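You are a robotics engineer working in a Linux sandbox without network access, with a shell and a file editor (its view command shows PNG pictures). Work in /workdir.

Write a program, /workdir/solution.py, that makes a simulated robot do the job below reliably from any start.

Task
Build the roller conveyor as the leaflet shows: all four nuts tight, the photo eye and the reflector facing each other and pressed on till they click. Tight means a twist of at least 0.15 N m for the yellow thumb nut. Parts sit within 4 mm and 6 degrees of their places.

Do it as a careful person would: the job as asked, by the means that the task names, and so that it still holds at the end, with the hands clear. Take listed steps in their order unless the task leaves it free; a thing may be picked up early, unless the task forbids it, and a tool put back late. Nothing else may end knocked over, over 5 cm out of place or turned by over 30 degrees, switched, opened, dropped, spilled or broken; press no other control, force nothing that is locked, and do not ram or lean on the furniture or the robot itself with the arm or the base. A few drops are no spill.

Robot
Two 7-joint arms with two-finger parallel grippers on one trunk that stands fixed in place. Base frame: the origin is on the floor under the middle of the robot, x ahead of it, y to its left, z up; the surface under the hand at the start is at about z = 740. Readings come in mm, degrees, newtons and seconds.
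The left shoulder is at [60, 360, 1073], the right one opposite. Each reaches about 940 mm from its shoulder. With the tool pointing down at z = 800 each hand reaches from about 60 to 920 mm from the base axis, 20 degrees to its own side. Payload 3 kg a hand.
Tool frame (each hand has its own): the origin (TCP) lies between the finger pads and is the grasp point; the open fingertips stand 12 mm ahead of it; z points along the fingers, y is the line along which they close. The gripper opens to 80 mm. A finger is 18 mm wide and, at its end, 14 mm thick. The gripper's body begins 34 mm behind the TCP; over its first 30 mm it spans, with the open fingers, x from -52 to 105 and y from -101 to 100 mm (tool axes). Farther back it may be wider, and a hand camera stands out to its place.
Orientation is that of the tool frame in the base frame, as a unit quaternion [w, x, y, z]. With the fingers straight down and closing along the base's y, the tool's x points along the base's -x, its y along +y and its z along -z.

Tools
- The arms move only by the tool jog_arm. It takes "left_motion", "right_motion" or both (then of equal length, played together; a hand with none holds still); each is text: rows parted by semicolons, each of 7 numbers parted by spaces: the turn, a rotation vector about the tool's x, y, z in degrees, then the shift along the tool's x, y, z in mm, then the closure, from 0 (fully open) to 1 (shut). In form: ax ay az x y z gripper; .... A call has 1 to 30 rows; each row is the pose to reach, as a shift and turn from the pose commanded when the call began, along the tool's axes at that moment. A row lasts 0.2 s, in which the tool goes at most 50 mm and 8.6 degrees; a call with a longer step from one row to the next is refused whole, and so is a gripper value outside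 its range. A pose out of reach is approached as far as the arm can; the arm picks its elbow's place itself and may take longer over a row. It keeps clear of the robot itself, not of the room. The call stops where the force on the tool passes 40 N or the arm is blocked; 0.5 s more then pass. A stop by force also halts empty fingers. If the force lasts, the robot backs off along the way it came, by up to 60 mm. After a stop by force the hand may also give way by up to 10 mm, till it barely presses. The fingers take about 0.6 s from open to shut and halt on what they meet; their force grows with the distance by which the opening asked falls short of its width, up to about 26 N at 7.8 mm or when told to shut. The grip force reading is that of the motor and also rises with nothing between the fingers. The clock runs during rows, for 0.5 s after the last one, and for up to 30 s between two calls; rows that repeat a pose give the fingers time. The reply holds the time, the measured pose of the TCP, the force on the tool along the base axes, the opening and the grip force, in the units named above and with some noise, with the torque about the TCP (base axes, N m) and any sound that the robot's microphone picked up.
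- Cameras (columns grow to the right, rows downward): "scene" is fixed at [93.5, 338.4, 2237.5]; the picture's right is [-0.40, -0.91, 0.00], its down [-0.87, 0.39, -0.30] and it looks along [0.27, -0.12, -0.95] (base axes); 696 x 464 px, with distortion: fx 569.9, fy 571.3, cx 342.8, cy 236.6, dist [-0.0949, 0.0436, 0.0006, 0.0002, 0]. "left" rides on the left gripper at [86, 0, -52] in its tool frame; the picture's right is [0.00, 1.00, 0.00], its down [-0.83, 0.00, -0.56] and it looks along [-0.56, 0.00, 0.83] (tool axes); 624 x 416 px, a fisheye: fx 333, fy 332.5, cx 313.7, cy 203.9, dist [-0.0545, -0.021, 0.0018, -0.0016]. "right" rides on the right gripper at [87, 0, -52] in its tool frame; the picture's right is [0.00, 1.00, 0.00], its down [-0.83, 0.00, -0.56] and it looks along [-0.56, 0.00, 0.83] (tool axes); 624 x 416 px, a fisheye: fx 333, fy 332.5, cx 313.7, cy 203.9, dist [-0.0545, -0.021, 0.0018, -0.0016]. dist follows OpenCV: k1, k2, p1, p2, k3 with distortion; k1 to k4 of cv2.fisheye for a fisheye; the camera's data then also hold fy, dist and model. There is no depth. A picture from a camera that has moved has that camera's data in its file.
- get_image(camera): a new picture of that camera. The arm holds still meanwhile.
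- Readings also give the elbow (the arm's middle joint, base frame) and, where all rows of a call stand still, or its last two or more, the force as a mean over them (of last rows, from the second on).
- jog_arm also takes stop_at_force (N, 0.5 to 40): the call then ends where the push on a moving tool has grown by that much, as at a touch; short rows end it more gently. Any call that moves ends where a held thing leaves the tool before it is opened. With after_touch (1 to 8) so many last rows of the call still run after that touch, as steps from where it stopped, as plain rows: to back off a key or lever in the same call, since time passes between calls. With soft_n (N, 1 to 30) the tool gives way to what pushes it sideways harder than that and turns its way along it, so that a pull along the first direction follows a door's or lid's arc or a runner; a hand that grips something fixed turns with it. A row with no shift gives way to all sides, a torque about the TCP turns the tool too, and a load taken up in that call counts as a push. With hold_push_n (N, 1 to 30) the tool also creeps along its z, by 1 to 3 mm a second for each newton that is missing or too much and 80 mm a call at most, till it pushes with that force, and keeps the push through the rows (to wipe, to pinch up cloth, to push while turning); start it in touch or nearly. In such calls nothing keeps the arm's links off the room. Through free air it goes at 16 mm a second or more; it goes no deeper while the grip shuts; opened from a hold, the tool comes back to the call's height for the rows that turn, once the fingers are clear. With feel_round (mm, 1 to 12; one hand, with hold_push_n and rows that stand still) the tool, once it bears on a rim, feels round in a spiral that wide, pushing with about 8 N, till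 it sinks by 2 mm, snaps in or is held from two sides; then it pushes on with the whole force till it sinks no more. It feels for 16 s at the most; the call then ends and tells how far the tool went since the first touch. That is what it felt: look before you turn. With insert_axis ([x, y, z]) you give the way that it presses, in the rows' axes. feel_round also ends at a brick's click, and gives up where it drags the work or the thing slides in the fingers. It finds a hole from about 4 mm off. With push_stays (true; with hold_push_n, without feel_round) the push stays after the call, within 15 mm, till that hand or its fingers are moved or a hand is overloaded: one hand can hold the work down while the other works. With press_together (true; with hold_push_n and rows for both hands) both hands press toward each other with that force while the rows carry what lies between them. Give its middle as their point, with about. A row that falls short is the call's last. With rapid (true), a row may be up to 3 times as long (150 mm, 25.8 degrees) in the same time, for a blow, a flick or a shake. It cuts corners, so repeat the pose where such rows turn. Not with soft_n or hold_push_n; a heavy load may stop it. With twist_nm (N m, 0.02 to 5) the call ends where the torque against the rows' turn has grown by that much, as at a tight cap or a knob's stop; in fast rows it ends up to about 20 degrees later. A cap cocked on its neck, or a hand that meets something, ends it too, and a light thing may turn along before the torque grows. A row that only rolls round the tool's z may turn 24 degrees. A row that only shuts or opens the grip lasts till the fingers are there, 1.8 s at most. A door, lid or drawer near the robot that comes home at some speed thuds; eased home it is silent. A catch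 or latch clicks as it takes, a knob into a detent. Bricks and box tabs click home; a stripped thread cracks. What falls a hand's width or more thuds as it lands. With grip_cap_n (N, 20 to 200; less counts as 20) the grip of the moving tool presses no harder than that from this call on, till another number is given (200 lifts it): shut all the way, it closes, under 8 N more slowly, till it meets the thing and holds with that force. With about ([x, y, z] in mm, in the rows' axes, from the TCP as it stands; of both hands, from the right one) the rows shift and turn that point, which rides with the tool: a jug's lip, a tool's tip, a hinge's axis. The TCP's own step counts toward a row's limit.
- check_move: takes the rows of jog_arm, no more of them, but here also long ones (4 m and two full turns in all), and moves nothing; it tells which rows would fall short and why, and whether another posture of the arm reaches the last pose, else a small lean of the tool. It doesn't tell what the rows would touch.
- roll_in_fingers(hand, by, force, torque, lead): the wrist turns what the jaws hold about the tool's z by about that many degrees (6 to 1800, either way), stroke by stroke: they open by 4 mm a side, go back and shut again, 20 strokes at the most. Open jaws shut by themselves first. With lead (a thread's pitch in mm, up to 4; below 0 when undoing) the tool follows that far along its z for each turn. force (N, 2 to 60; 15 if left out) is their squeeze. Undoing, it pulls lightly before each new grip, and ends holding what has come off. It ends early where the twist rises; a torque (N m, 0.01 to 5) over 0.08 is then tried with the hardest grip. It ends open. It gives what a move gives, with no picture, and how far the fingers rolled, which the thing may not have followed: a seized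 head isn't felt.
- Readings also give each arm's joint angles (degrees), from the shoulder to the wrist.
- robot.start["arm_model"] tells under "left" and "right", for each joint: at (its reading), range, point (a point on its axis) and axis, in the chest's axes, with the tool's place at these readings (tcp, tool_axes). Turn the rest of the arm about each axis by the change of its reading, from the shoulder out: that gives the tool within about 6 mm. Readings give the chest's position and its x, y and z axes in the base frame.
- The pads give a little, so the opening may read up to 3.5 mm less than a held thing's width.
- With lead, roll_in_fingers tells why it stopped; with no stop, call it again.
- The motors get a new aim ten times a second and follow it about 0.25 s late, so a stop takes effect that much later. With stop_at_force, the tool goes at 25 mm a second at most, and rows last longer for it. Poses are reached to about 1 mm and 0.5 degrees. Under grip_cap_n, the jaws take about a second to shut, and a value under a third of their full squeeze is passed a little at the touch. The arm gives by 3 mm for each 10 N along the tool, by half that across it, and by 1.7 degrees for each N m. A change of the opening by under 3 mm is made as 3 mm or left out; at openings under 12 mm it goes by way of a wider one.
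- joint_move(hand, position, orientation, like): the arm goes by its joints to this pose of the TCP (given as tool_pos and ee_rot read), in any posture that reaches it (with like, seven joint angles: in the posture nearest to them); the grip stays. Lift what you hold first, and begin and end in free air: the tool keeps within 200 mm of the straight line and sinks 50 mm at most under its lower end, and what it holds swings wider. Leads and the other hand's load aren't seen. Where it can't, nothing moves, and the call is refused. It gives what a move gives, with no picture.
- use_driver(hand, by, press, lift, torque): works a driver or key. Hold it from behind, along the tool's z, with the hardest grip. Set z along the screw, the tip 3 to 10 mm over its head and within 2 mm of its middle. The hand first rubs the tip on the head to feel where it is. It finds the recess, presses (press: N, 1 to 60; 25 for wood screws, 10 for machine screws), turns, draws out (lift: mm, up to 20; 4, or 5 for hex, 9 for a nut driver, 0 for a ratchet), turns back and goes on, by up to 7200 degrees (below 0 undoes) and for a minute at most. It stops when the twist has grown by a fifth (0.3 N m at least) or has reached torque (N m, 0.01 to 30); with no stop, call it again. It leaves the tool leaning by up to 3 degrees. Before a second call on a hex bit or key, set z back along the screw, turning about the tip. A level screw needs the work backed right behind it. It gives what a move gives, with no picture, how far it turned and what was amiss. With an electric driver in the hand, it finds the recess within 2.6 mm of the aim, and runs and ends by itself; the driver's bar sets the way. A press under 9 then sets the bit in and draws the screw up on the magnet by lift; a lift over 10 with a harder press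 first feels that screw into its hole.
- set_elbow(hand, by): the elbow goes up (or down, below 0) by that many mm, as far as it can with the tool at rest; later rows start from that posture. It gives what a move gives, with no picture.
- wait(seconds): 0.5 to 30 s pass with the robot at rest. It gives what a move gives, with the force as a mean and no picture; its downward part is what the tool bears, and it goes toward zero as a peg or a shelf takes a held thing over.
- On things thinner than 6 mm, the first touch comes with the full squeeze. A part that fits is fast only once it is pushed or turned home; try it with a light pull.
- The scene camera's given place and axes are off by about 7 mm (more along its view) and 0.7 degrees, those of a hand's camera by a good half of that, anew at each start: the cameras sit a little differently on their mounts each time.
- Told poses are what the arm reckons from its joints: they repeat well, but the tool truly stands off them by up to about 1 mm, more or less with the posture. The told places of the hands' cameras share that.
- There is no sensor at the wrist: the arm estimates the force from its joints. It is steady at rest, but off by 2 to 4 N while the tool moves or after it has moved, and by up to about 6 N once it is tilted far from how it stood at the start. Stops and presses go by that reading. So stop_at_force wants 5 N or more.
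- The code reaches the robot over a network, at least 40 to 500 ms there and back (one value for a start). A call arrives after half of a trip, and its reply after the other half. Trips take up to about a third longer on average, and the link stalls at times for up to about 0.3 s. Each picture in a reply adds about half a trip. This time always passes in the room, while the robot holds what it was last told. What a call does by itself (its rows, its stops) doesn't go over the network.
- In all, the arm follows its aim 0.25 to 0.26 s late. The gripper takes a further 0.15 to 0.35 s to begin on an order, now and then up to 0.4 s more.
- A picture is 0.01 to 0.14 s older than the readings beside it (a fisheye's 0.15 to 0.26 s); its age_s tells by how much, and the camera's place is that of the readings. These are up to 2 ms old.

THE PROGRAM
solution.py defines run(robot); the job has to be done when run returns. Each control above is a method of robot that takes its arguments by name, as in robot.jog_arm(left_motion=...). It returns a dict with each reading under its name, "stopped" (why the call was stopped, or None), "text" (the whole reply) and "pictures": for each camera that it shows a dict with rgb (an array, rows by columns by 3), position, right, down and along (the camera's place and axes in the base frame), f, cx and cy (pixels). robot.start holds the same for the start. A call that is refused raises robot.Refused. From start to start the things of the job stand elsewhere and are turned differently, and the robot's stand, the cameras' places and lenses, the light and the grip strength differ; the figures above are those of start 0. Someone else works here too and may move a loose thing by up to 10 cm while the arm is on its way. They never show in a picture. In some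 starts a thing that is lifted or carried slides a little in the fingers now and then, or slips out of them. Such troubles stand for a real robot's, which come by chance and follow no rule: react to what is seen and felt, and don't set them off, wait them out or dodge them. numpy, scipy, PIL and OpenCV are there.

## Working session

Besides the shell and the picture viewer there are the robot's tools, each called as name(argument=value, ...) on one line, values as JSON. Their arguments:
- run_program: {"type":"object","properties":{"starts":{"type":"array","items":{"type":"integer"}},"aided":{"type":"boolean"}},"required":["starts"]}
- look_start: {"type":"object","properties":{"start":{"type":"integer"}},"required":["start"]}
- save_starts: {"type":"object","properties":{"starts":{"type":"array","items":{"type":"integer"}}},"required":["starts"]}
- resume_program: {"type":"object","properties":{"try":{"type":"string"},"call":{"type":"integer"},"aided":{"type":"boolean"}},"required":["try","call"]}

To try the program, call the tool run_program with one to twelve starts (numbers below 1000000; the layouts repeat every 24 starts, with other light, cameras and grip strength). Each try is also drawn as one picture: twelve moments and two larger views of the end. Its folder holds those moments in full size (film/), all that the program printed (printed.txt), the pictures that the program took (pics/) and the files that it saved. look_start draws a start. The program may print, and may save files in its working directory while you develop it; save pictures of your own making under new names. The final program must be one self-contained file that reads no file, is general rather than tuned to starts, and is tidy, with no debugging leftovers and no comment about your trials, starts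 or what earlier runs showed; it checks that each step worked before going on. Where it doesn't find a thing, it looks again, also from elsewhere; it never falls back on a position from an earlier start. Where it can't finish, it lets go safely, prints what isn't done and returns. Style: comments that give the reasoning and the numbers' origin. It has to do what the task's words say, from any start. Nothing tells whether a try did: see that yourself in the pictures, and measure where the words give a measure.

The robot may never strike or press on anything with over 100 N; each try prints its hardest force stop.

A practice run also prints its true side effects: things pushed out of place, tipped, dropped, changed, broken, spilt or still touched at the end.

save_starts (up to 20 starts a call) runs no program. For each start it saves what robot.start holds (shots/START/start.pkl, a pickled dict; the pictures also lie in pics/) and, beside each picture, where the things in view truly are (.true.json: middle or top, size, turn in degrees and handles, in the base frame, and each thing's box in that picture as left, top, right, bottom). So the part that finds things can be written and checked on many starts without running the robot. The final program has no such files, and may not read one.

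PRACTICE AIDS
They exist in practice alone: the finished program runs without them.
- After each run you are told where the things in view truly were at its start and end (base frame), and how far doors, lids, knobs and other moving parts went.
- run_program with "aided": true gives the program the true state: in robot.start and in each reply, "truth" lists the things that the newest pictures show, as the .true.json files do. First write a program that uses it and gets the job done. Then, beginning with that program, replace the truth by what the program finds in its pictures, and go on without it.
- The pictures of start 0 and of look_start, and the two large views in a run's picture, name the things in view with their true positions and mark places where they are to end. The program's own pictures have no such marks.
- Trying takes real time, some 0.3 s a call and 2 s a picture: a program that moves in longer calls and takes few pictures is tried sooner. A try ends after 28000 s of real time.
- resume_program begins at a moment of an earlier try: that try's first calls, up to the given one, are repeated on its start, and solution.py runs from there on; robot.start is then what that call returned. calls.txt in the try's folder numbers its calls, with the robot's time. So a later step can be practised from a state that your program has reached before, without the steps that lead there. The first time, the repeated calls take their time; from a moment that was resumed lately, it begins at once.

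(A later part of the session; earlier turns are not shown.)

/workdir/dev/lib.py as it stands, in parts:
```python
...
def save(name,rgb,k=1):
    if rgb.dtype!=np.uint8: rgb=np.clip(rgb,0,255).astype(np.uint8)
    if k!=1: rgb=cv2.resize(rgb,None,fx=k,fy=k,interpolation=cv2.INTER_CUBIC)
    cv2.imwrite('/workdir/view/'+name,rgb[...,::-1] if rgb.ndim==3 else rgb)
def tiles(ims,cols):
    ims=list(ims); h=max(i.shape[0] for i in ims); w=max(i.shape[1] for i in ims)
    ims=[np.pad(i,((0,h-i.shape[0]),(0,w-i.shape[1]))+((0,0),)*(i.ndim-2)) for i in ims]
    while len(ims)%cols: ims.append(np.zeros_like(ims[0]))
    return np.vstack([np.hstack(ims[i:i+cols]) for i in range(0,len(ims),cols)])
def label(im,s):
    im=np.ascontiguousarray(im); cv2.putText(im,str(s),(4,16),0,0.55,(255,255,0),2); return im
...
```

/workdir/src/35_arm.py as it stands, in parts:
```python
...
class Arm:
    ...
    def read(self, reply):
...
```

run_program(starts=[72,73,74,75,76,77,78,79,80,81])

```text
start 72: the program ran to its end; ended at 1883 s after 720 calls; force stops 0; side effects: none; picture: runs/043_start72/film.png
truly, at the start (base frame, mm): grey roller middle [755.0, 474.0, 751.0], turned 166.0 degrees; grey roller middle [534.0, -408.0, 751.0], turned 159.0 degrees; grey roller middle [626.0, 326.0, 759.0], turned -90.0 degrees; grey roller middle [541.0, 483.0, 751.0], turned -25.0 degrees; grey roller middle [597.0, -150.0, 759.0], turned -88.0 degrees; blue roller middle [595.0, 391.0, 759.0], turned -90.0 degrees; grey roller middle [480.0, -199.0, 751.0], turned -143.0 degrees; blue roller middle [761.0, -308.0, 751.0], turned 16.0 degrees; white guide rail middle [319.0, 144.0, 748.0], turned -91.0 degrees; white guide rail middle [437.0, 62.0, 748.0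], turned -92.0 degrees; red end stop middle [397.0, -172.0, 764.0], turned -176.0 degrees; yellow thumb nut middle [471.0, 257.0, 748.0], turned 10.0 degrees; yellow thumb nut middle [394.0, 300.0, 748.0], turned -38.0 degrees; yellow thumb nut middle [431.0, 448.0, 748.0], turned 47.0 degrees; yellow thumb nut middle [373.0, 177.0, 748.0], turned -38.0 degrees; black photo eye middle [329.0, -81.0, 752.0], turned 20.0 degrees
truly, at the end (base frame, mm): grey roller middle [566.0, 90.0, 802.0], turned -90.0 degrees; grey roller middle [566.0, 52.0, 802.0], turned 90.0 degrees; grey roller middle [566.0, 166.0, 802.0], turned -90.0 degrees; grey roller middle [566.0, 128.0, 802.0], turned 90.0 degrees; grey roller middle [564.0, 205.0, 802.0], turned 90.0 degrees; blue roller middle [566.0, -62.0, 802.0], turned -90.0 degrees; grey roller middle [565.0, -23.0, 802.0], turned 90.0 degrees; blue roller middle [565.0, 16.0, 802.0], turned -90.0 degrees; white guide rail middle [617.0, 73.0, 818.0], turned -90.0 degrees; white guide rail middle [512.0, 72.0, 818.0], turned -90.0 degrees; red end stop middle [565.0, -96.0, 811.0], turned -90.0 degrees; yellow thumb nut middle [617.0, -42.0, 834.0], turned -45.0 degrees; yellow thumb nut middle [513.0, -42.0, 834.0], turned -99.0 degrees; yellow thumb nut middle [513.0, 186.0, 834.0], turned -72.0 degrees; yellow thumb nut middle [617.0, 186.0, 834.0], turned -95.0 degrees; black photo eye middle [482.0, 15.0, 837.0], turned -90.0 degrees
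mounted 17 setbacks 0 [] | The conveyor is built. | [720 1883s] end cpu 65

start 73: the program ran to its end; ended at 1792 s after 810 calls; force stops 0; side effects: none; picture: runs/043_start73/film.png
truly, at the start (base frame, mm): grey roller middle [806.0, 358.0, 751.0], turned 135.0 degrees; grey roller middle [473.0, -405.0, 751.0], turned 69.0 degrees; grey roller middle [488.0, 472.0, 751.0], turned -53.0 degrees; grey roller middle [727.0, 109.0, 751.0], turned 177.0 degrees; grey roller middle [398.0, -279.0, 751.0], turned 28.0 degrees; blue roller middle [405.0, 262.0, 751.0], turned -95.0 degrees; grey roller middle [712.0, -461.0, 751.0], turned 121.0 degrees; blue roller middle [607.0, -187.0, 751.0], turned -88.0 degrees; white guide rail middle [417.0, -19.0, 748.0], turned -100.0 degrees; white guide rail middle [489.0, 11.0, 748.0], turned -94.0 degrees; red end stop middle [735.0, -97.0, 764.0], turned -5.0 degrees; yellow thumb nut middle [515.0, 210.0, 748.0], turned -13.0 degrees; yellow thumb nut middle [381.0, 188.0, 748.0], turned -90.0 degrees; yellow thumb nut middle [459.0, 196.0, 748.0], turned 176.0 degrees; yellow thumb nut middle [557.0, 378.0, 748.0], turned 50.0 degrees; black photo eye middle [497.0, -228.0, 752.0], turned -117.0 degrees
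truly, at the end (base frame, mm): grey roller middle [616.0, 40.0, 802.0], turned 90.0 degrees; grey roller middle [616.0, 78.0, 802.0], turned 90.0 degrees; grey roller middle [615.0, -73.0, 802.0], turned -90.0 degrees; grey roller middle [616.0, 155.0, 802.0], turned -90.0 degrees; grey roller middle [616.0, 116.0, 802.0], turned -90.0 degrees; blue roller middle [615.0, -34.0, 802.0], turned -90.0 degrees; grey roller middle [616.0, 2.0, 802.0], turned 90.0 degrees; blue roller middle [616.0, -112.0, 802.0], turned -90.0 degrees; white guide rail middle [668.0, 21.0, 818.0], turned -90.0 degrees; white guide rail middle [564.0, 22.0, 818.0], turned -90.0 degrees; red end stop middle [616.0, -146.0, 811.0], turned 90.0 degrees; yellow thumb nut middle [563.0, -92.0, 834.0], turned -55.0 degrees; yellow thumb nut middle [667.0, -92.0, 834.0], turned -135.0 degrees; yellow thumb nut middle [667.0, 136.0, 834.0], turned 119.0 degrees; yellow thumb nut middle [563.0, 136.0, 834.0], turned -65.0 degrees; black photo eye middle [532.0, -35.0, 837.0], turned -89.0 degrees
mounted 17 setbacks 1 [] | The conveyor is built. | [810 1792s] end cpu 84

start 74: the program ran to its end; ended at 1974 s after 840 calls; force stops 0; side effects: none; picture: runs/043_start74/film.png
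truly, at the start (base frame, mm): grey roller middle [873.0, 378.0, 751.0], turned -110.0 degrees; grey roller middle [782.0, -296.0, 751.0], turned -53.0 degrees; grey roller middle [508.0, 363.0, 751.0], turned -141.0 degrees; grey roller middle [513.0, 257.0, 751.0], turned -112.0 degrees; grey roller middle [689.0, -186.0, 751.0], turned -90.0 degrees; blue roller middle [429.0, 333.0, 751.0], turned -1.0 degrees; grey roller middle [874.0, -338.0, 751.0], turned 161.0 degrees; blue roller middle [516.0, -270.0, 751.0], turned -31.0 degrees; white guide rail middle [485.0, -6.0, 748.0], turned -87.0 degrees; white guide rail middle [550.0, -26.0, 748.0], turned -95.0 degrees; red end stop middle [488.0, -378.0, 764.0], turned -87.0 degrees; yellow thumb nut middle [440.0, 177.0, 748.0], turned -175.0 degrees; yellow thumb nut middle [592.0, 337.0, 748.0], turned -124.0 degrees; yellow thumb nut middle [791.0, 269.0, 748.0], turned 154.0 degrees; yellow thumb nut middle [602.0, 243.0, 748.0], turned -170.0 degrees; black photo eye middle [610.0, -400.0, 752.0], turned -77.0 degrees
truly, at the end (base frame, mm): grey roller middle [666.0, 78.0, 802.0], turned -90.0 degrees; grey roller middle [665.0, -74.0, 802.0], turned -90.0 degrees; grey roller middle [666.0, 3.0, 802.0], turned -90.0 degrees; grey roller middle [666.0, 116.0, 802.0], turned -90.0 degrees; grey roller middle [665.0, 155.0, 802.0], turned 90.0 degrees; blue roller middle [666.0, -112.0, 802.0], turned 90.0 degrees; grey roller middle [666.0, 40.0, 802.0], turned 90.0 degrees; blue roller middle [666.0, -34.0, 802.0], turned -90.0 degrees; white guide rail middle [717.0, 22.0, 818.0], turned -90.0 degrees; white guide rail middle [613.0, 23.0, 818.0], turned -90.0 degrees; red end stop middle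 [666.0, -146.0, 811.0], turned -90.0 degrees; yellow thumb nut middle [717.0, -92.0, 834.0], turned 132.0 degrees; yellow thumb nut middle [717.0, 136.0, 834.0], turned -163.0 degrees; yellow thumb nut middle [613.0, 136.0, 834.0], turned 44.0 degrees; yellow thumb nut middle [613.0, -92.0, 834.0], turned 124.0 degrees; black photo eye middle [582.0, -35.0, 837.0], turned -90.0 degrees
mounted 17 setbacks 3 [] | The conveyor is built. | [840 1974s] end cpu 69

start 75: the program ran to its end; ended at 1930 s after 909 calls; force stops 0; side effects: none; picture: runs/043_start75/film.png
truly, at the start (base frame, mm): grey roller middle [529.0, 278.0, 759.0], turned -85.0 degrees; grey roller middle [642.0, -395.0, 751.0], turned -49.0 degrees; grey roller middle [586.0, 199.0, 751.0], turned 84.0 degrees; grey roller middle [688.0, 304.0, 751.0], turned 0.0 degrees; grey roller middle [457.0, -237.0, 751.0], turned -175.0 degrees; blue roller middle [542.0, 346.0, 759.0], turned -84.0 degrees; grey roller middle [477.0, -446.0, 751.0], turned -175.0 degrees; blue roller middle [332.0, -440.0, 751.0], turned 86.0 degrees; white guide rail middle [307.0, 31.0, 748.0], turned 99.0 degrees; white guide rail middle [397.0, -6.0, 748.0], turned -90.0 degrees; red end stop middle [390.0, -264.0, 764.0], turned -71.0 degrees; yellow thumb nut middle [501.0, 455.0, 748.0], turned 101.0 degrees; yellow thumb nut middle [380.0, 338.0, 748.0], turned -109.0 degrees; yellow thumb nut middle [325.0, 328.0, 748.0], turned 157.0 degrees; yellow thumb nut middle [424.0, 269.0, 748.0], turned -69.0 degrees; black photo eye middle [589.0, -191.0, 752.0], turned 2.0 degrees
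truly, at the end (base frame, mm): grey roller middle [515.0, 78.0, 802.0], turned -90.0 degrees; grey roller middle [516.0, 2.0, 802.0], turned -90.0 degrees; grey roller middle [516.0, 155.0, 802.0], turned 90.0 degrees; grey roller middle [516.0, -74.0, 802.0], turned 90.0 degrees; grey roller middle [516.0, 116.0, 802.0], turned -90.0 degrees; blue roller middle [516.0, -34.0, 802.0], turned -90.0 degrees; grey roller middle [516.0, 41.0, 802.0], turned 90.0 degrees; blue roller middle [515.0, -112.0, 802.0], turned 90.0 degrees; white guide rail middle [568.0, 22.0, 818.0], turned 90.0 degrees; white guide rail middle [464.0, 22.0, 818.0], turned -90.0 degrees; red end stop middle [516.0, -146.0, 811.0], turned -90.0 degrees; yellow thumb nut middle [567.0, 136.0, 834.0], turned -24.0 degrees; yellow thumb nut middle [463.0, 136.0, 834.0], turned -167.0 degrees; yellow thumb nut middle [463.0, -92.0, 834.0], turned 59.0 degrees; yellow thumb nut middle [567.0, -92.0, 834.0], turned -125.0 degrees; black photo eye middle [432.0, -35.0, 837.0], turned -89.0 degrees
mounted 17 setbacks 2 [] | The conveyor is built. | [909 1930s] end cpu 89

start 76: the program ran to its end; ended at 2228 s after 973 calls; force stops 1, the hardest at 40 N; side effects: none; picture: runs/043_start76/film.png
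truly, at the start (base frame, mm): grey roller middle [647.0, 460.0, 751.0], turned -72.0 degrees; grey roller middle [423.0, -354.0, 751.0], turned 54.0 degrees; grey roller middle [570.0, 295.0, 759.0], turned -89.0 degrees; grey roller middle [570.0, 251.0, 759.0], turned -89.0 degrees; grey roller middle [407.0, -222.0, 751.0], turned 66.0 degrees; blue roller middle [269.0, 244.0, 751.0], turned 178.0 degrees; grey roller middle [756.0, -287.0, 751.0], turned -2.0 degrees; blue roller middle [650.0, -425.0, 751.0], turned 27.0 degrees; white guide rail middle [335.0, 58.0, 748.0], turned -90.0 degrees; white guide rail middle [375.0, 6.0, 748.0], turned -92.0 degrees; red end stop middle [298.0, -333.0, 764.0], turned -19.0 degrees; yellow thumb nut middle [419.0, 444.0, 748.0], turned -86.0 degrees; yellow thumb nut middle [292.0, 113.0, 748.0], turned -35.0 degrees; yellow thumb nut middle [385.0, 238.0, 748.0], turned -62.0 degrees; yellow thumb nut middle [470.0, 203.0, 748.0], turned 13.0 degrees; black photo eye middle [358.0, -471.0, 752.0], turned 23.0 degrees
truly, at the end (base frame, mm): grey roller middle [516.0, 2.0, 802.0], turned -90.0 degrees; grey roller middle [516.0, -73.0, 802.0], turned 90.0 degrees; grey roller middle [515.0, 40.0, 802.0], turned -90.0 degrees; grey roller middle [516.0, 116.0, 802.0], turned -90.0 degrees; grey roller middle [516.0, 79.0, 802.0], turned 90.0 degrees; blue roller middle [515.0, -111.0, 802.0], turned -90.0 degrees; grey roller middle [516.0, 155.0, 802.0], turned 90.0 degrees; blue roller middle [516.0, -34.0, 802.0], turned -90.0 degrees; white guide rail middle [568.0, 21.0, 818.0], turned -90.0 degrees; white guide rail middle [464.0, 22.0, 818.0], turned -90.0 degrees; red end stop middle [515.0, -145.0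, 811.0], turned -90.0 degrees; yellow thumb nut middle [567.0, -92.0, 834.0], turned 161.0 degrees; yellow thumb nut middle [567.0, 136.0, 834.0], turned -95.0 degrees; yellow thumb nut middle [463.0, 136.0, 834.0], turned -104.0 degrees; yellow thumb nut middle [463.0, -92.0, 834.0], turned 158.0 degrees; black photo eye middle [432.0, -35.0, 837.0], turned -90.0 degrees
mounted 17 setbacks 5 [] | The conveyor is built. | [973 2228s] end cpu 78

start 77: the program ran to its end; ended at 1821 s after 839 calls; force stops 0; side effects: none; picture: runs/043_start77/film.png
truly, at the start (base frame, mm): grey roller middle [537.0, 197.0, 751.0], turned -90.0 degrees; grey roller middle [501.0, -271.0, 759.0], turned -85.0 degrees; grey roller middle [634.0, 286.0, 751.0], turned -10.0 degrees; grey roller middle [345.0, 368.0, 751.0], turned -108.0 degrees; grey roller middle [448.0, -195.0, 751.0], turned 104.0 degrees; blue roller middle [543.0, 427.0, 751.0], turned -90.0 degrees; grey roller middle [709.0, -416.0, 751.0], turned -116.0 degrees; blue roller middle [505.0, -315.0, 759.0], turned -85.0 degrees; white guide rail middle [343.0, -190.0, 748.0], turned -86.0 degrees; white guide rail middle [282.0, 8.0, 748.0], turned 95.0 degrees; red end stop middle [375.0, -406.0, 764.0], turned -91.0 degrees; yellow thumb nut middle [390.0, 82.0, 748.0], turned 120.0 degrees; yellow thumb nut middle [447.0, 262.0, 748.0], turned -110.0 degrees; yellow thumb nut middle [395.0, 196.0, 748.0], turned -48.0 degrees; yellow thumb nut middle [324.0, 232.0, 748.0], turned -136.0 degrees; black photo eye middle [396.0, -126.0, 752.0], turned 80.0 degrees
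truly, at the end (base frame, mm): grey roller middle [515.0, 155.0, 802.0], turned -90.0 degrees; grey roller middle [515.0, -74.0, 802.0], turned -90.0 degrees; grey roller middle [516.0, 3.0, 802.0], turned 90.0 degrees; grey roller middle [516.0, 78.0, 802.0], turned -90.0 degrees; grey roller middle [515.0, 116.0, 802.0], turned -90.0 degrees; blue roller middle [515.0, -112.0, 802.0], turned 90.0 degrees; grey roller middle [516.0, 40.0, 802.0], turned -90.0 degrees; blue roller middle [515.0, -34.0, 802.0], turned -90.0 degrees; white guide rail middle [567.0, 22.0, 818.0], turned -90.0 degrees; white guide rail middle [463.0, 22.0, 818.0], turned 90.0 degrees; red end stop middle [515.0, -146.0, 811.0], turned -90.0 degrees; yellow thumb nut middle [463.0, 136.0, 834.0], turned 162.0 degrees; yellow thumb nut middle [463.0, -92.0, 834.0], turned -167.0 degrees; yellow thumb nut middle [567.0, -92.0, 834.0], turned -93.0 degrees; yellow thumb nut middle [567.0, 136.0, 834.0], turned 148.0 degrees; black photo eye middle [432.0, -35.0, 837.0], turned -90.0 degrees
mounted 17 setbacks 1 [] | The conveyor is built. | [839 1821s] end cpu 71

start 78: the program ran to its end; ended at 1827 s after 859 calls; force stops 0; side effects: none; picture: runs/043_start78/film.png
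truly, at the start (base frame, mm): grey roller middle [385.0, 394.0, 751.0], turned 144.0 degrees; grey roller middle [418.0, -266.0, 751.0], turned 29.0 degrees; grey roller middle [697.0, 280.0, 759.0], turned -56.0 degrees; grey roller middle [497.0, 324.0, 751.0], turned -165.0 degrees; grey roller middle [595.0, -195.0, 759.0], turned -90.0 degrees; blue roller middle [662.0, 507.0, 751.0], turned -136.0 degrees; grey roller middle [590.0, -436.0, 751.0], turned -141.0 degrees; blue roller middle [608.0, -143.0, 751.0], turned -94.0 degrees; white guide rail middle [385.0, 74.0, 748.0], turned -91.0 degrees; white guide rail middle [433.0, 66.0, 748.0], turned -96.0 degrees; red end stop middle [382.0, -152.0, 764.0], turned 121.0 degrees; yellow thumb nut middle [564.0, 267.0, 748.0], turned -165.0 degrees; yellow thumb nut middle [338.0, 148.0, 748.0], turned -129.0 degrees; yellow thumb nut middle [403.0, 260.0, 748.0], turned -176.0 degrees; yellow thumb nut middle [528.0, 501.0, 748.0], turned -16.0 degrees; black photo eye middle [506.0, -424.0, 752.0], turned -23.0 degrees
truly, at the end (base frame, mm): grey roller middle [566.0, 166.0, 802.0], turned -90.0 degrees; grey roller middle [566.0, -23.0, 802.0], turned -90.0 degrees; grey roller middle [567.0, 128.0, 802.0], turned 90.0 degrees; grey roller middle [566.0, 53.0, 802.0], turned -90.0 degrees; grey roller middle [566.0, 205.0, 802.0], turned 90.0 degrees; blue roller middle [566.0, 14.0, 802.0], turned -90.0 degrees; grey roller middle [565.0, 90.0, 802.0], turned 90.0 degrees; blue roller middle [566.0, -61.0, 802.0], turned -90.0 degrees; white guide rail middle [618.0, 72.0, 818.0], turned -90.0 degrees; white guide rail middle [514.0, 72.0, 818.0], turned -90.0 degrees; red end stop middle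 [566.0, -96.0, 811.0], turned -90.0 degrees; yellow thumb nut middle [513.0, -42.0, 834.0], turned 143.0 degrees; yellow thumb nut middle [513.0, 186.0, 834.0], turned -102.0 degrees; yellow thumb nut middle [617.0, -42.0, 834.0], turned 127.0 degrees; yellow thumb nut middle [617.0, 186.0, 834.0], turned -144.0 degrees; black photo eye middle [482.0, 15.0, 837.0], turned -90.0 degrees
mounted 17 setbacks 2 [] | The conveyor is built. | [859 1827s] end cpu 77

start 79: the program ran to its end; ended at 1777 s after 832 calls; force stops 0; side effects: none; picture: runs/043_start79/film.png
truly, at the start (base frame, mm): grey roller middle [596.0, 457.0, 751.0], turned -46.0 degrees; grey roller middle [621.0, -450.0, 751.0], turned 99.0 degrees; grey roller middle [357.0, 439.0, 751.0], turned -32.0 degrees; grey roller middle [348.0, 271.0, 751.0], turned 41.0 degrees; grey roller middle [574.0, -213.0, 759.0], turned -101.0 degrees; blue roller middle [493.0, 235.0, 753.0], turned 16.0 degrees; grey roller middle [468.0, -456.0, 751.0], turned -132.0 degrees; blue roller middle [557.0, -298.0, 759.0], turned -101.0 degrees; white guide rail middle [290.0, -37.0, 748.0], turned -92.0 degrees; white guide rail middle [373.0, 28.0, 748.0], turned -86.0 degrees; red end stop middle [393.0, -218.0, 764.0], turned -96.0 degrees; yellow thumb nut middle [307.0, 179.0, 748.0], turned -148.0 degrees; yellow thumb nut middle [626.0, 135.0, 748.0], turned -134.0 degrees; yellow thumb nut middle [457.0, 329.0, 748.0], turned -15.0 degrees; yellow thumb nut middle [264.0, 240.0, 748.0], turned 135.0 degrees; black photo eye middle [335.0, -296.0, 752.0], turned 130.0 degrees
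truly, at the end (base frame, mm): grey roller middle [516.0, -74.0, 802.0], turned -90.0 degrees; grey roller middle [516.0, 2.0, 802.0], turned 90.0 degrees; grey roller middle [516.0, 116.0, 802.0], turned 90.0 degrees; grey roller middle [516.0, 78.0, 802.0], turned -90.0 degrees; grey roller middle [515.0, 154.0, 802.0], turned 90.0 degrees; blue roller middle [516.0, -34.0, 802.0], turned 90.0 degrees; grey roller middle [516.0, 41.0, 802.0], turned -90.0 degrees; blue roller middle [516.0, -112.0, 802.0], turned -90.0 degrees; white guide rail middle [567.0, 21.0, 818.0], turned -90.0 degrees; white guide rail middle [463.0, 21.0, 818.0], turned -90.0 degrees; red end stop middle [515.0, -146.0, 811.0], turned -90.0 degrees; yellow thumb nut middle [567.0, -92.0, 834.0], turned 163.0 degrees; yellow thumb nut middle [567.0, 136.0, 834.0], turned 74.0 degrees; yellow thumb nut middle [463.0, 136.0, 834.0], turned -56.0 degrees; yellow thumb nut middle [463.0, -92.0, 834.0], turned 89.0 degrees; black photo eye middle [432.0, -35.0, 837.0], turned -90.0 degrees
mounted 17 setbacks 1 [] | The conveyor is built. | [832 1777s] end cpu 72

start 80: the program ran to its end; ended at 1778 s after 824 calls; force stops 0; side effects: none; picture: runs/043_start80/film.png
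truly, at the start (base frame, mm): grey roller middle [408.0, 494.0, 751.0], turned -114.0 degrees; grey roller middle [555.0, -215.0, 759.0], turned -73.0 degrees; grey roller middle [543.0, 248.0, 751.0], turned -89.0 degrees; grey roller middle [468.0, 381.0, 751.0], turned 144.0 degrees; grey roller middle [575.0, -133.0, 757.0], turned 93.0 degrees; blue roller middle [699.0, 467.0, 751.0], turned -119.0 degrees; grey roller middle [669.0, -243.0, 751.0], turned 7.0 degrees; blue roller middle [568.0, -257.0, 759.0], turned -73.0 degrees; white guide rail middle [338.0, -6.0, 748.0], turned 89.0 degrees; white guide rail middle [443.0, 92.0, 748.0], turned -91.0 degrees; red end stop middle [427.0, -250.0, 764.0], turned -170.0 degrees; yellow thumb nut middle [391.0, 297.0, 748.0], turned -65.0 degrees; yellow thumb nut middle [325.0, 359.0, 748.0], turned -12.0 degrees; yellow thumb nut middle [371.0, 193.0, 748.0], turned -45.0 degrees; yellow thumb nut middle [580.0, 574.0, 748.0], turned 132.0 degrees; black photo eye middle [512.0, -440.0, 752.0], turned 35.0 degrees
truly, at the end (base frame, mm): grey roller middle [565.0, 90.0, 802.0], turned -90.0 degrees; grey roller middle [566.0, 129.0, 802.0], turned -90.0 degrees; grey roller middle [565.0, 205.0, 802.0], turned -90.0 degrees; grey roller middle [566.0, -24.0, 802.0], turned -90.0 degrees; grey roller middle [566.0, 167.0, 802.0], turned -90.0 degrees; blue roller middle [566.0, -62.0, 802.0], turned -90.0 degrees; grey roller middle [566.0, 54.0, 802.0], turned -90.0 degrees; blue roller middle [566.0, 15.0, 802.0], turned -90.0 degrees; white guide rail middle [617.0, 73.0, 818.0], turned 90.0 degrees; white guide rail middle [514.0, 72.0, 818.0], turned -90.0 degrees; red end stop middle [566.0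, -95.0, 811.0], turned 90.0 degrees; yellow thumb nut middle [513.0, 186.0, 834.0], turned -113.0 degrees; yellow thumb nut middle [513.0, -42.0, 834.0], turned -132.0 degrees; yellow thumb nut middle [617.0, 186.0, 834.0], turned -95.0 degrees; yellow thumb nut middle [617.0, -42.0, 834.0], turned 11.0 degrees; black photo eye middle [482.0, 15.0, 837.0], turned -90.0 degrees
mounted 17 setbacks 1 [] | The conveyor is built. | [824 1778s] end cpu 78

start 81: the program ran to its end; ended at 2377 s after 915 calls; force stops 0; side effects: none; picture: runs/043_start81/film.png
truly, at the start (base frame, mm): grey roller middle [509.0, 272.0, 751.0], turned 90.0 degrees; grey roller middle [632.0, -155.0, 751.0], turned -90.0 degrees; grey roller middle [667.0, 257.0, 751.0], turned -73.0 degrees; grey roller middle [533.0, 447.0, 751.0], turned 7.0 degrees; grey roller middle [449.0, -396.0, 751.0], turned 39.0 degrees; blue roller middle [645.0, 391.0, 759.0], turned -90.0 degrees; grey roller middle [835.0, -314.0, 751.0], turned -18.0 degrees; blue roller middle [638.0, -426.0, 751.0], turned -78.0 degrees; white guide rail middle [415.0, 37.0, 748.0], turned -80.0 degrees; white guide rail middle [482.0, 61.0, 748.0], turned -89.0 degrees; red end stop middle [401.0, -216.0, 764.0], turned -174.0 degrees; yellow thumb nut middle [819.0, 461.0, 748.0], turned 125.0 degrees; yellow thumb nut middle [823.0, 391.0, 748.0], turned 68.0 degrees; yellow thumb nut middle [509.0, 321.0, 748.0], turned 39.0 degrees; yellow thumb nut middle [633.0, 515.0, 748.0], turned -34.0 degrees; black photo eye middle [474.0, -185.0, 752.0], turned -18.0 degrees
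truly, at the end (base frame, mm): grey roller middle [616.0, 90.0, 802.0], turned 90.0 degrees; grey roller middle [615.0, 206.0, 802.0], turned 90.0 degrees; grey roller middle [616.0, 166.0, 802.0], turned -90.0 degrees; grey roller middle [616.0, 52.0, 802.0], turned 90.0 degrees; grey roller middle [616.0, 129.0, 802.0], turned -90.0 degrees; blue roller middle [616.0, -62.0, 802.0], turned -90.0 degrees; grey roller middle [616.0, -22.0, 802.0], turned -90.0 degrees; blue roller middle [616.0, 16.0, 802.0], turned -90.0 degrees; white guide rail middle [668.0, 72.0, 818.0], turned -90.0 degrees; white guide rail middle [563.0, 71.0, 818.0], turned -90.0 degrees; red end stop middle [616.0, -96.0, 811.0], turned 90.0 degrees; yellow thumb nut middle [667.0, -42.0, 834.0], turned 7.0 degrees; yellow thumb nut middle [563.0, -42.0, 834.0], turned -66.0 degrees; yellow thumb nut middle [563.0, 186.0, 834.0], turned -26.0 degrees; yellow thumb nut middle [667.0, 186.0, 834.0], turned -158.0 degrees; black photo eye middle [532.0, 15.0, 837.0], turned -90.0 degrees
mounted 17 setbacks 2 [] | The conveyor is built. | [915 2377s] end cpu 88
```

```bash
cd /workdir; for s in 72 73 74 75 76 77 78 79 80 81; do echo "== $s: twists $(grep twist runs/043_start$s/log.txt | grep -v '!' | awk '{print $4}' | tr '\n' ' ') snaps $(grep -c snap runs/043_start$s/log.txt) facing $(grep facing runs/043_start$s/log.txt | sed 's/.*facing \(reflector\|photo eye\) \([-0-9.]*\).*/\2/' | tr '\n' ' ')"; grep -B1 "^Trying" runs/043_start$s/log.txt | grep -v '^--' | cut -c1-170; done; cat > dev/ends.py <<'E'
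exec(open('dev/lib.py').read())
ims=[]
for d in sorted(glob.glob(f'runs/{sys.argv[1]}_start*'),key=lambda d:int(d.split('start')[1])):
    fs=sorted(glob.glob(d+'/pics/*.png'),key=lambda f:int(f.split('/')[-1].split('_')[0]))
    for f in fs[-2:]:
        im=cv2.imread(f)[::-1,::-1,::-1]; im=(255*(im/255)**0.75).astype(np.uint8)
        ims.append(label(im[70:400,110:510],d.split('start')[1]))
save('a.png',tiles(ims,4))
E
OMP_NUM_THREADS=1 python dev/ends.py 043
```

```text
== 72: twists 0.34 0.37 0.39 0.42  snaps 2 facing 1.13 0.96 1.20 1.33 
== 73: twists 0.43 0.48 0.60 0.24  snaps 2 facing 1.34 0.97 1.18 1.34 
[487 691s]   refit tray (647,321,744) [-2.4 -0.9  0. ] 0.1
Trying again: the fingers closed to 0.0 mm and not on the thumb nut
== 74: twists 0.45 0.24 0.56 0.39  snaps 2 facing 1.35 0.96 1.33 1.34 1.33 
[258 415s]   ! jog_arm stopped in row 4 (left hand): the held thing left the tool; the commanded pose is now the measured one
Trying again: the left arm was stopped: stopped in row 4 (left hand): the held thing left the tool; the commanded pose is now the measured one
[489 772s]   gone thumb nut (602,244,748)
Trying again: the thumb nut does not lie as it did
[635 1480s]   ! jog_arm stopped in row 3 (left hand): the held thing left the tool; the commanded pose is now the measured one
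Trying again: the left arm was stopped: stopped in row 3 (left hand): the held thing left the tool; the commanded pose is now the measured one
== 75: twists 0.59 0.52 0.46 0.56  snaps 2 facing 1.14 0.91 1.37 1.03 0.98 1.32 1.19 1.34 
[155 218s]   gone blue roller (332,-440,751)
Trying again: the blue roller does not lie as it did
[712 1632s]   ! jog_arm stopped in row 3 (left hand): the held thing left the tool; the commanded pose is now the measured one
Trying again: the left arm was stopped: stopped in row 3 (left hand): the held thing left the tool; the commanded pose is now the measured one
== 76: twists 0.34 0.31 0.38 0.39  snaps 2 facing 1.16 1.20 1.03 0.69 1.34 
[153 256s]   ! jog_arm stopped in row 3 (right hand): the held thing left the tool; the commanded pose is now the measured one
Trying again: the right arm was stopped: stopped in row 3 (right hand): the held thing left the tool; the commanded pose is now the measured one
[170 282s]   gone blue roller (252,200,751)
Trying again: the blue roller does not lie as it did
[223 368s]   ! joint_move stopped (right hand): the held thing left the tool; the commanded pose is now the measured one heard: thud
Trying again: the right arm was stopped: stopped (right hand): the held thing left the tool; the commanded pose is now the measured one
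[345 569s]   ! jog_arm stopped in row 3 (left hand): the held thing left the tool; the commanded pose is now the measured one
Trying again: the left arm was stopped: stopped in row 3 (left hand): the held thing left the tool; the commanded pose is now the measured one
[463 757s]   ! jog_arm stopped in row 1 (right hand): the held thing left the tool; the commanded pose is now the measured one
Trying again: the right arm was stopped: stopped in row 1 (right hand): the held thing left the tool; the commanded pose is now the measured one
== 77: twists 0.52 0.54 0.52 0.00 0.12 0.46  snaps 2 facing 1.12 1.02 0.89 1.13 1.34 
[221 308s]   gone grey roller (709,-414,751)
Trying again: the grey roller does not lie as it did
== 78: twists 0.48 0.40 0.53 0.59  snaps 2 facing 1.37 1.33 0.95 0.51 1.34 1.34 
[451 614s]   gone thumb nut (338,147,748)
Trying again: the thumb nut does not lie as it did
[615 1323s]   ! joint_move stopped (left hand): the held thing left the tool; the commanded pose is now the measured one heard: thud
Trying again: the left arm was stopped: stopped (left hand): the held thing left the tool; the commanded pose is now the measured one
== 79: twists 0.33 0.11 0.42 0.27 0.45  snaps 2 facing 1.11 1.19 1.02 0.91 1.34 1.33 
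[600 1307s]   gone thumb nut (265,239,748)
Trying again: the thumb nut does not lie as it did
== 80: twists 0.53 0.37 0.29 0.44  snaps 2 facing 1.19 1.34 0.96 0.92 1.34 
[122 171s]   gone blue roller (700,466,751)
Trying again: the blue roller does not lie as it did
== 81: twists 0.56 0.40 0.44 0.55  snaps 2 facing 1.27 1.26 1.27 1.09 0.97 1.38 1.34 1.34 
[150 296s]   ! jog_arm stopped in row 1 (left hand): the held thing left the tool; the commanded pose is now the measured one
Trying again: the left arm was stopped: stopped in row 1 (left hand): the held thing left the tool; the commanded pose is now the measured one
[725 2001s]   ! jog_arm stopped in row 4 (right hand): the held thing left the tool; the commanded pose is now the measured one
Trying again: the right arm was stopped: stopped in row 4 (right hand): the held thing left the tool; the commanded pose is now the measured one
```

View /workdir/view/a.png

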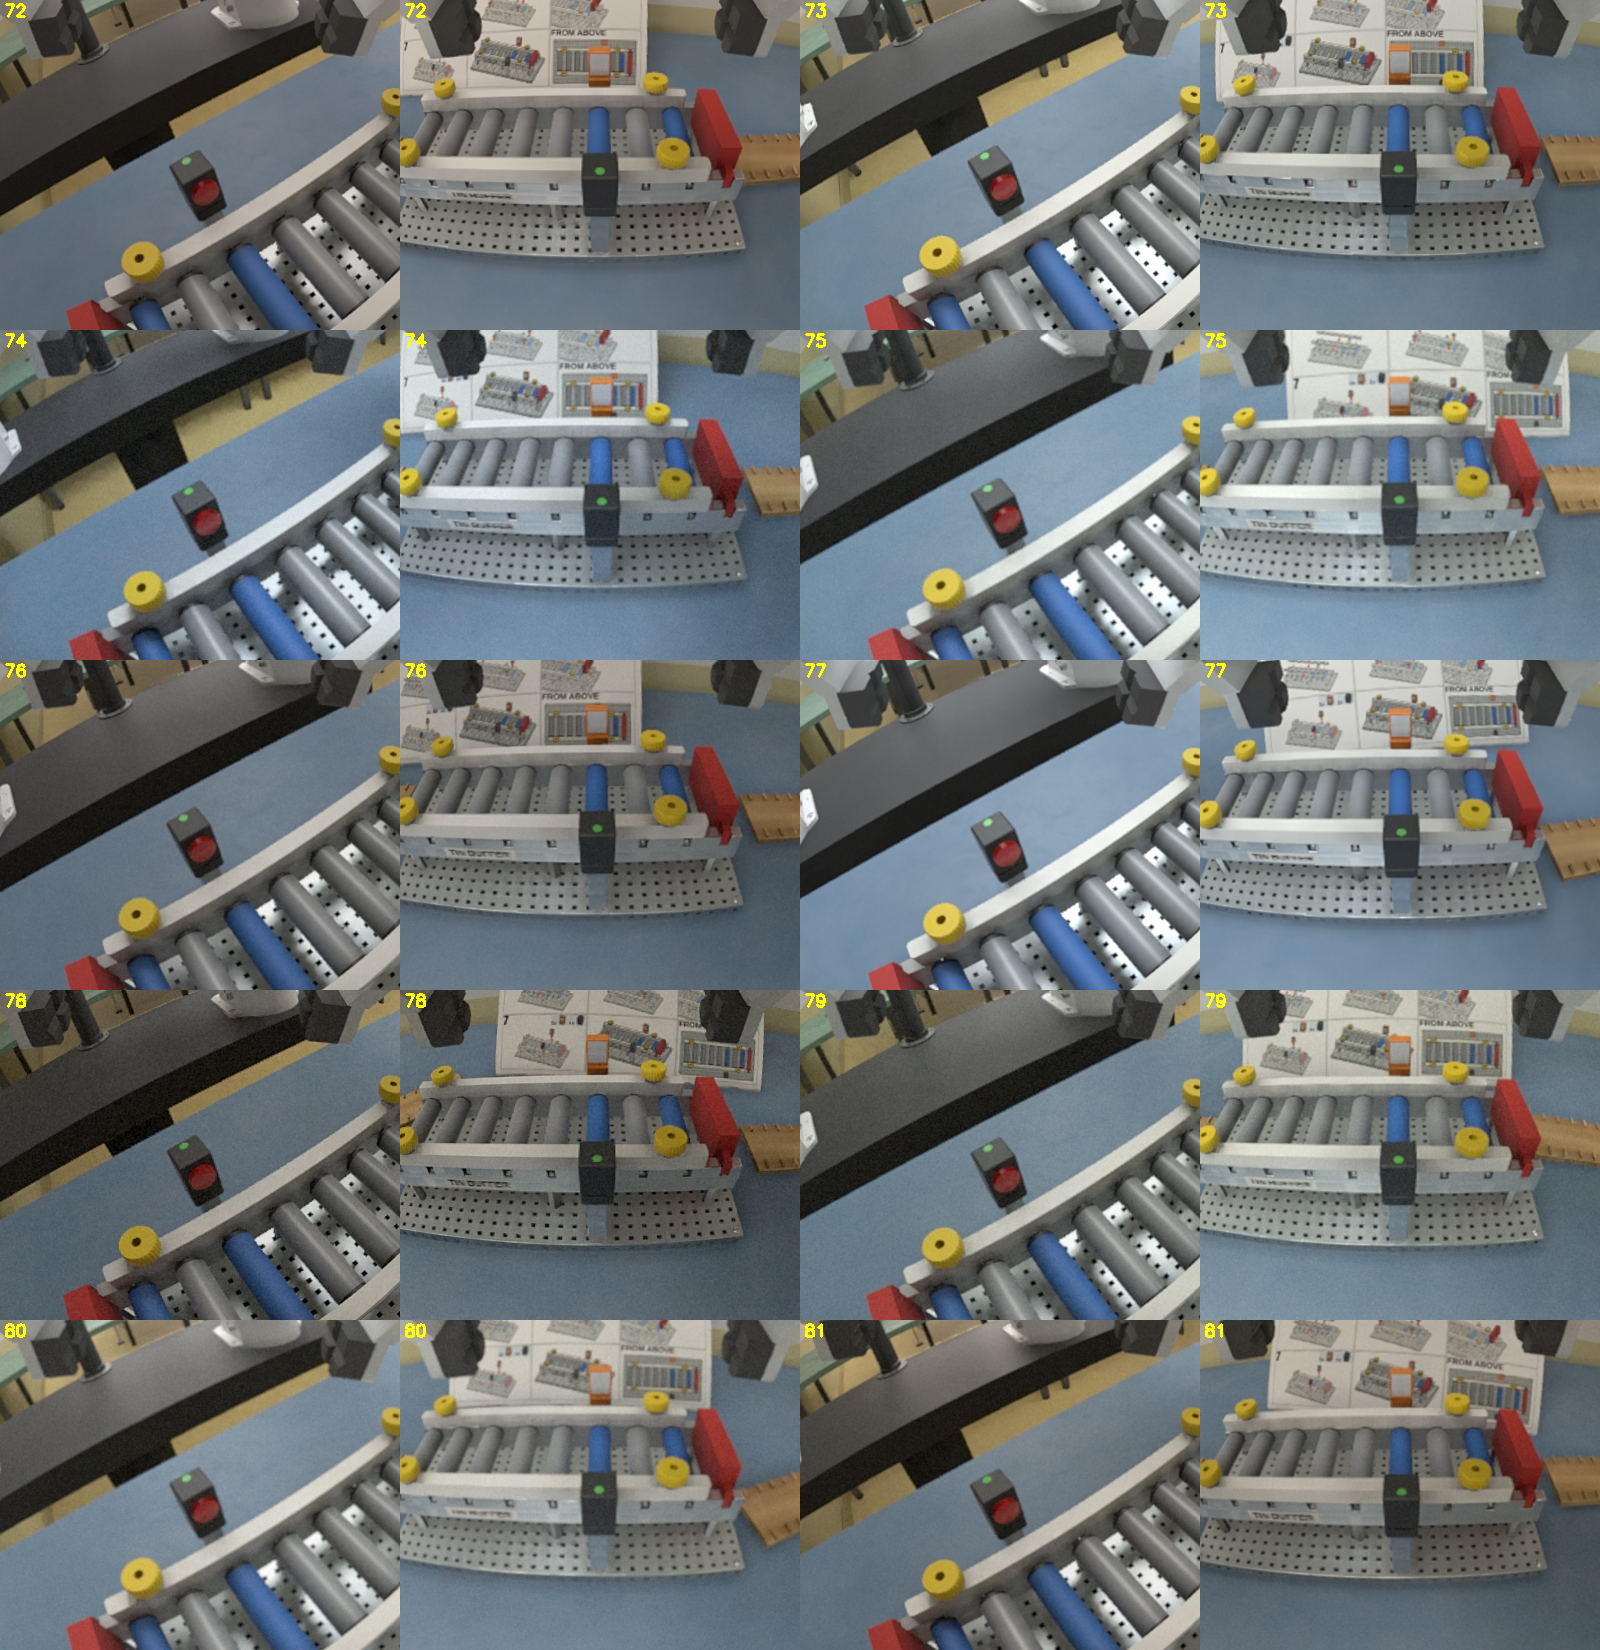

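```bash
cd /workdir; ls; ls src; wc -l src/*.py; grep '!' runs/043_start76/log.txt | head -20; cat dev/build.py
```

```text
dev
pics
runs
shots
solution.py
src
src_bak_0045
src_bak_0210
src_bak_1400
src_bak_1730
src_bak_1930
src_bak_2145
src_bak_2230
start0
view
00_about.py
10_geometry.py
15_sizes.py
20_camera.py
25_solids.py
30_kin.py
35_arm.py
40_plate.py
45_shapes.py
50_parts.py
55_search.py
60_planner.py
65_pilot.py
70_lookout.py
80_builder.py
    16 src/00_about.py
    86 src/10_geometry.py
    13 src/15_sizes.py
   105 src/20_camera.py
   107 src/25_solids.py
    74 src/30_kin.py
   159 src/35_arm.py
   143 src/40_plate.py
   198 src/45_shapes.py
   139 src/50_parts.py
   222 src/55_search.py
   440 src/60_planner.py
    65 src/65_pilot.py
   273 src/70_lookout.py
   320 src/80_builder.py
  2360 total
[153 256s]   ! jog_arm stopped in row 3 (right hand): the held thing left the tool; the commanded pose is now the measured one
[223 368s]   ! joint_move stopped (right hand): the held thing left the tool; the commanded pose is now the measured one heard: thud
[345 569s]   ! jog_arm stopped in row 3 (left hand): the held thing left the tool; the commanded pose is now the measured one
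[463 757s]   ! jog_arm stopped in row 1 (right hand): the held thing left the tool; the commanded pose is now the measured one
[587 1113s]   ! roll_in_fingers the twist at the wrist rose to the torque asked for
[645 1374s]   ! roll_in_fingers the twist at the wrist rose to the torque asked for
[686 1604s]   ! roll_in_fingers the twist at the wrist rose to the torque asked for
[767 1736s]   ! jog_arm stopped in row 5 (right hand): the force on the tool passed its limit at 40 N (the readings are from after the stop); the commanded pose is now the me
[773 1898s]   ! roll_in_fingers the twist at the wrist rose to the torque asked for
[915 2127s]   ! jog_arm stopped in row 2 (right hand): it sank and bears again, or is held from two sides; the commanded pose is now the measured one heard: snap
[958 2202s]   ! jog_arm stopped in row 2 (right hand): it sank and bears again, or is held from two sides; the commanded pose is now the measured one heard: snap
import glob,sys
mode=sys.argv[1] if len(sys.argv)>1 else 'final'
s='\n\n'.join(open(f).read().strip('\n')+'\n' for f in sorted(glob.glob('/workdir/src/[0-9]*.py')))
s=s.replace('"""\n\n\nfrom collections','"""\nfrom collections',1)
if mode!='final':
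    s="import os\nos.environ['OMP_NUM_THREADS']=os.environ['OPENBLAS_NUM_THREADS']='1'\n"+s+f"\nMODE={mode!r}\nRESUME={(sys.argv[2],int(sys.argv[3])) if len(sys.argv)>3 else None!r}\n"+open('/workdir/dev/trace.py').read()
if mode.endswith('.py'): s+='\n'+open(mode).read()
compile(s,'solution.py','exec')
open('/workdir/solution.py','w').write(s); print(len(s.split('\n')),'lines')
```

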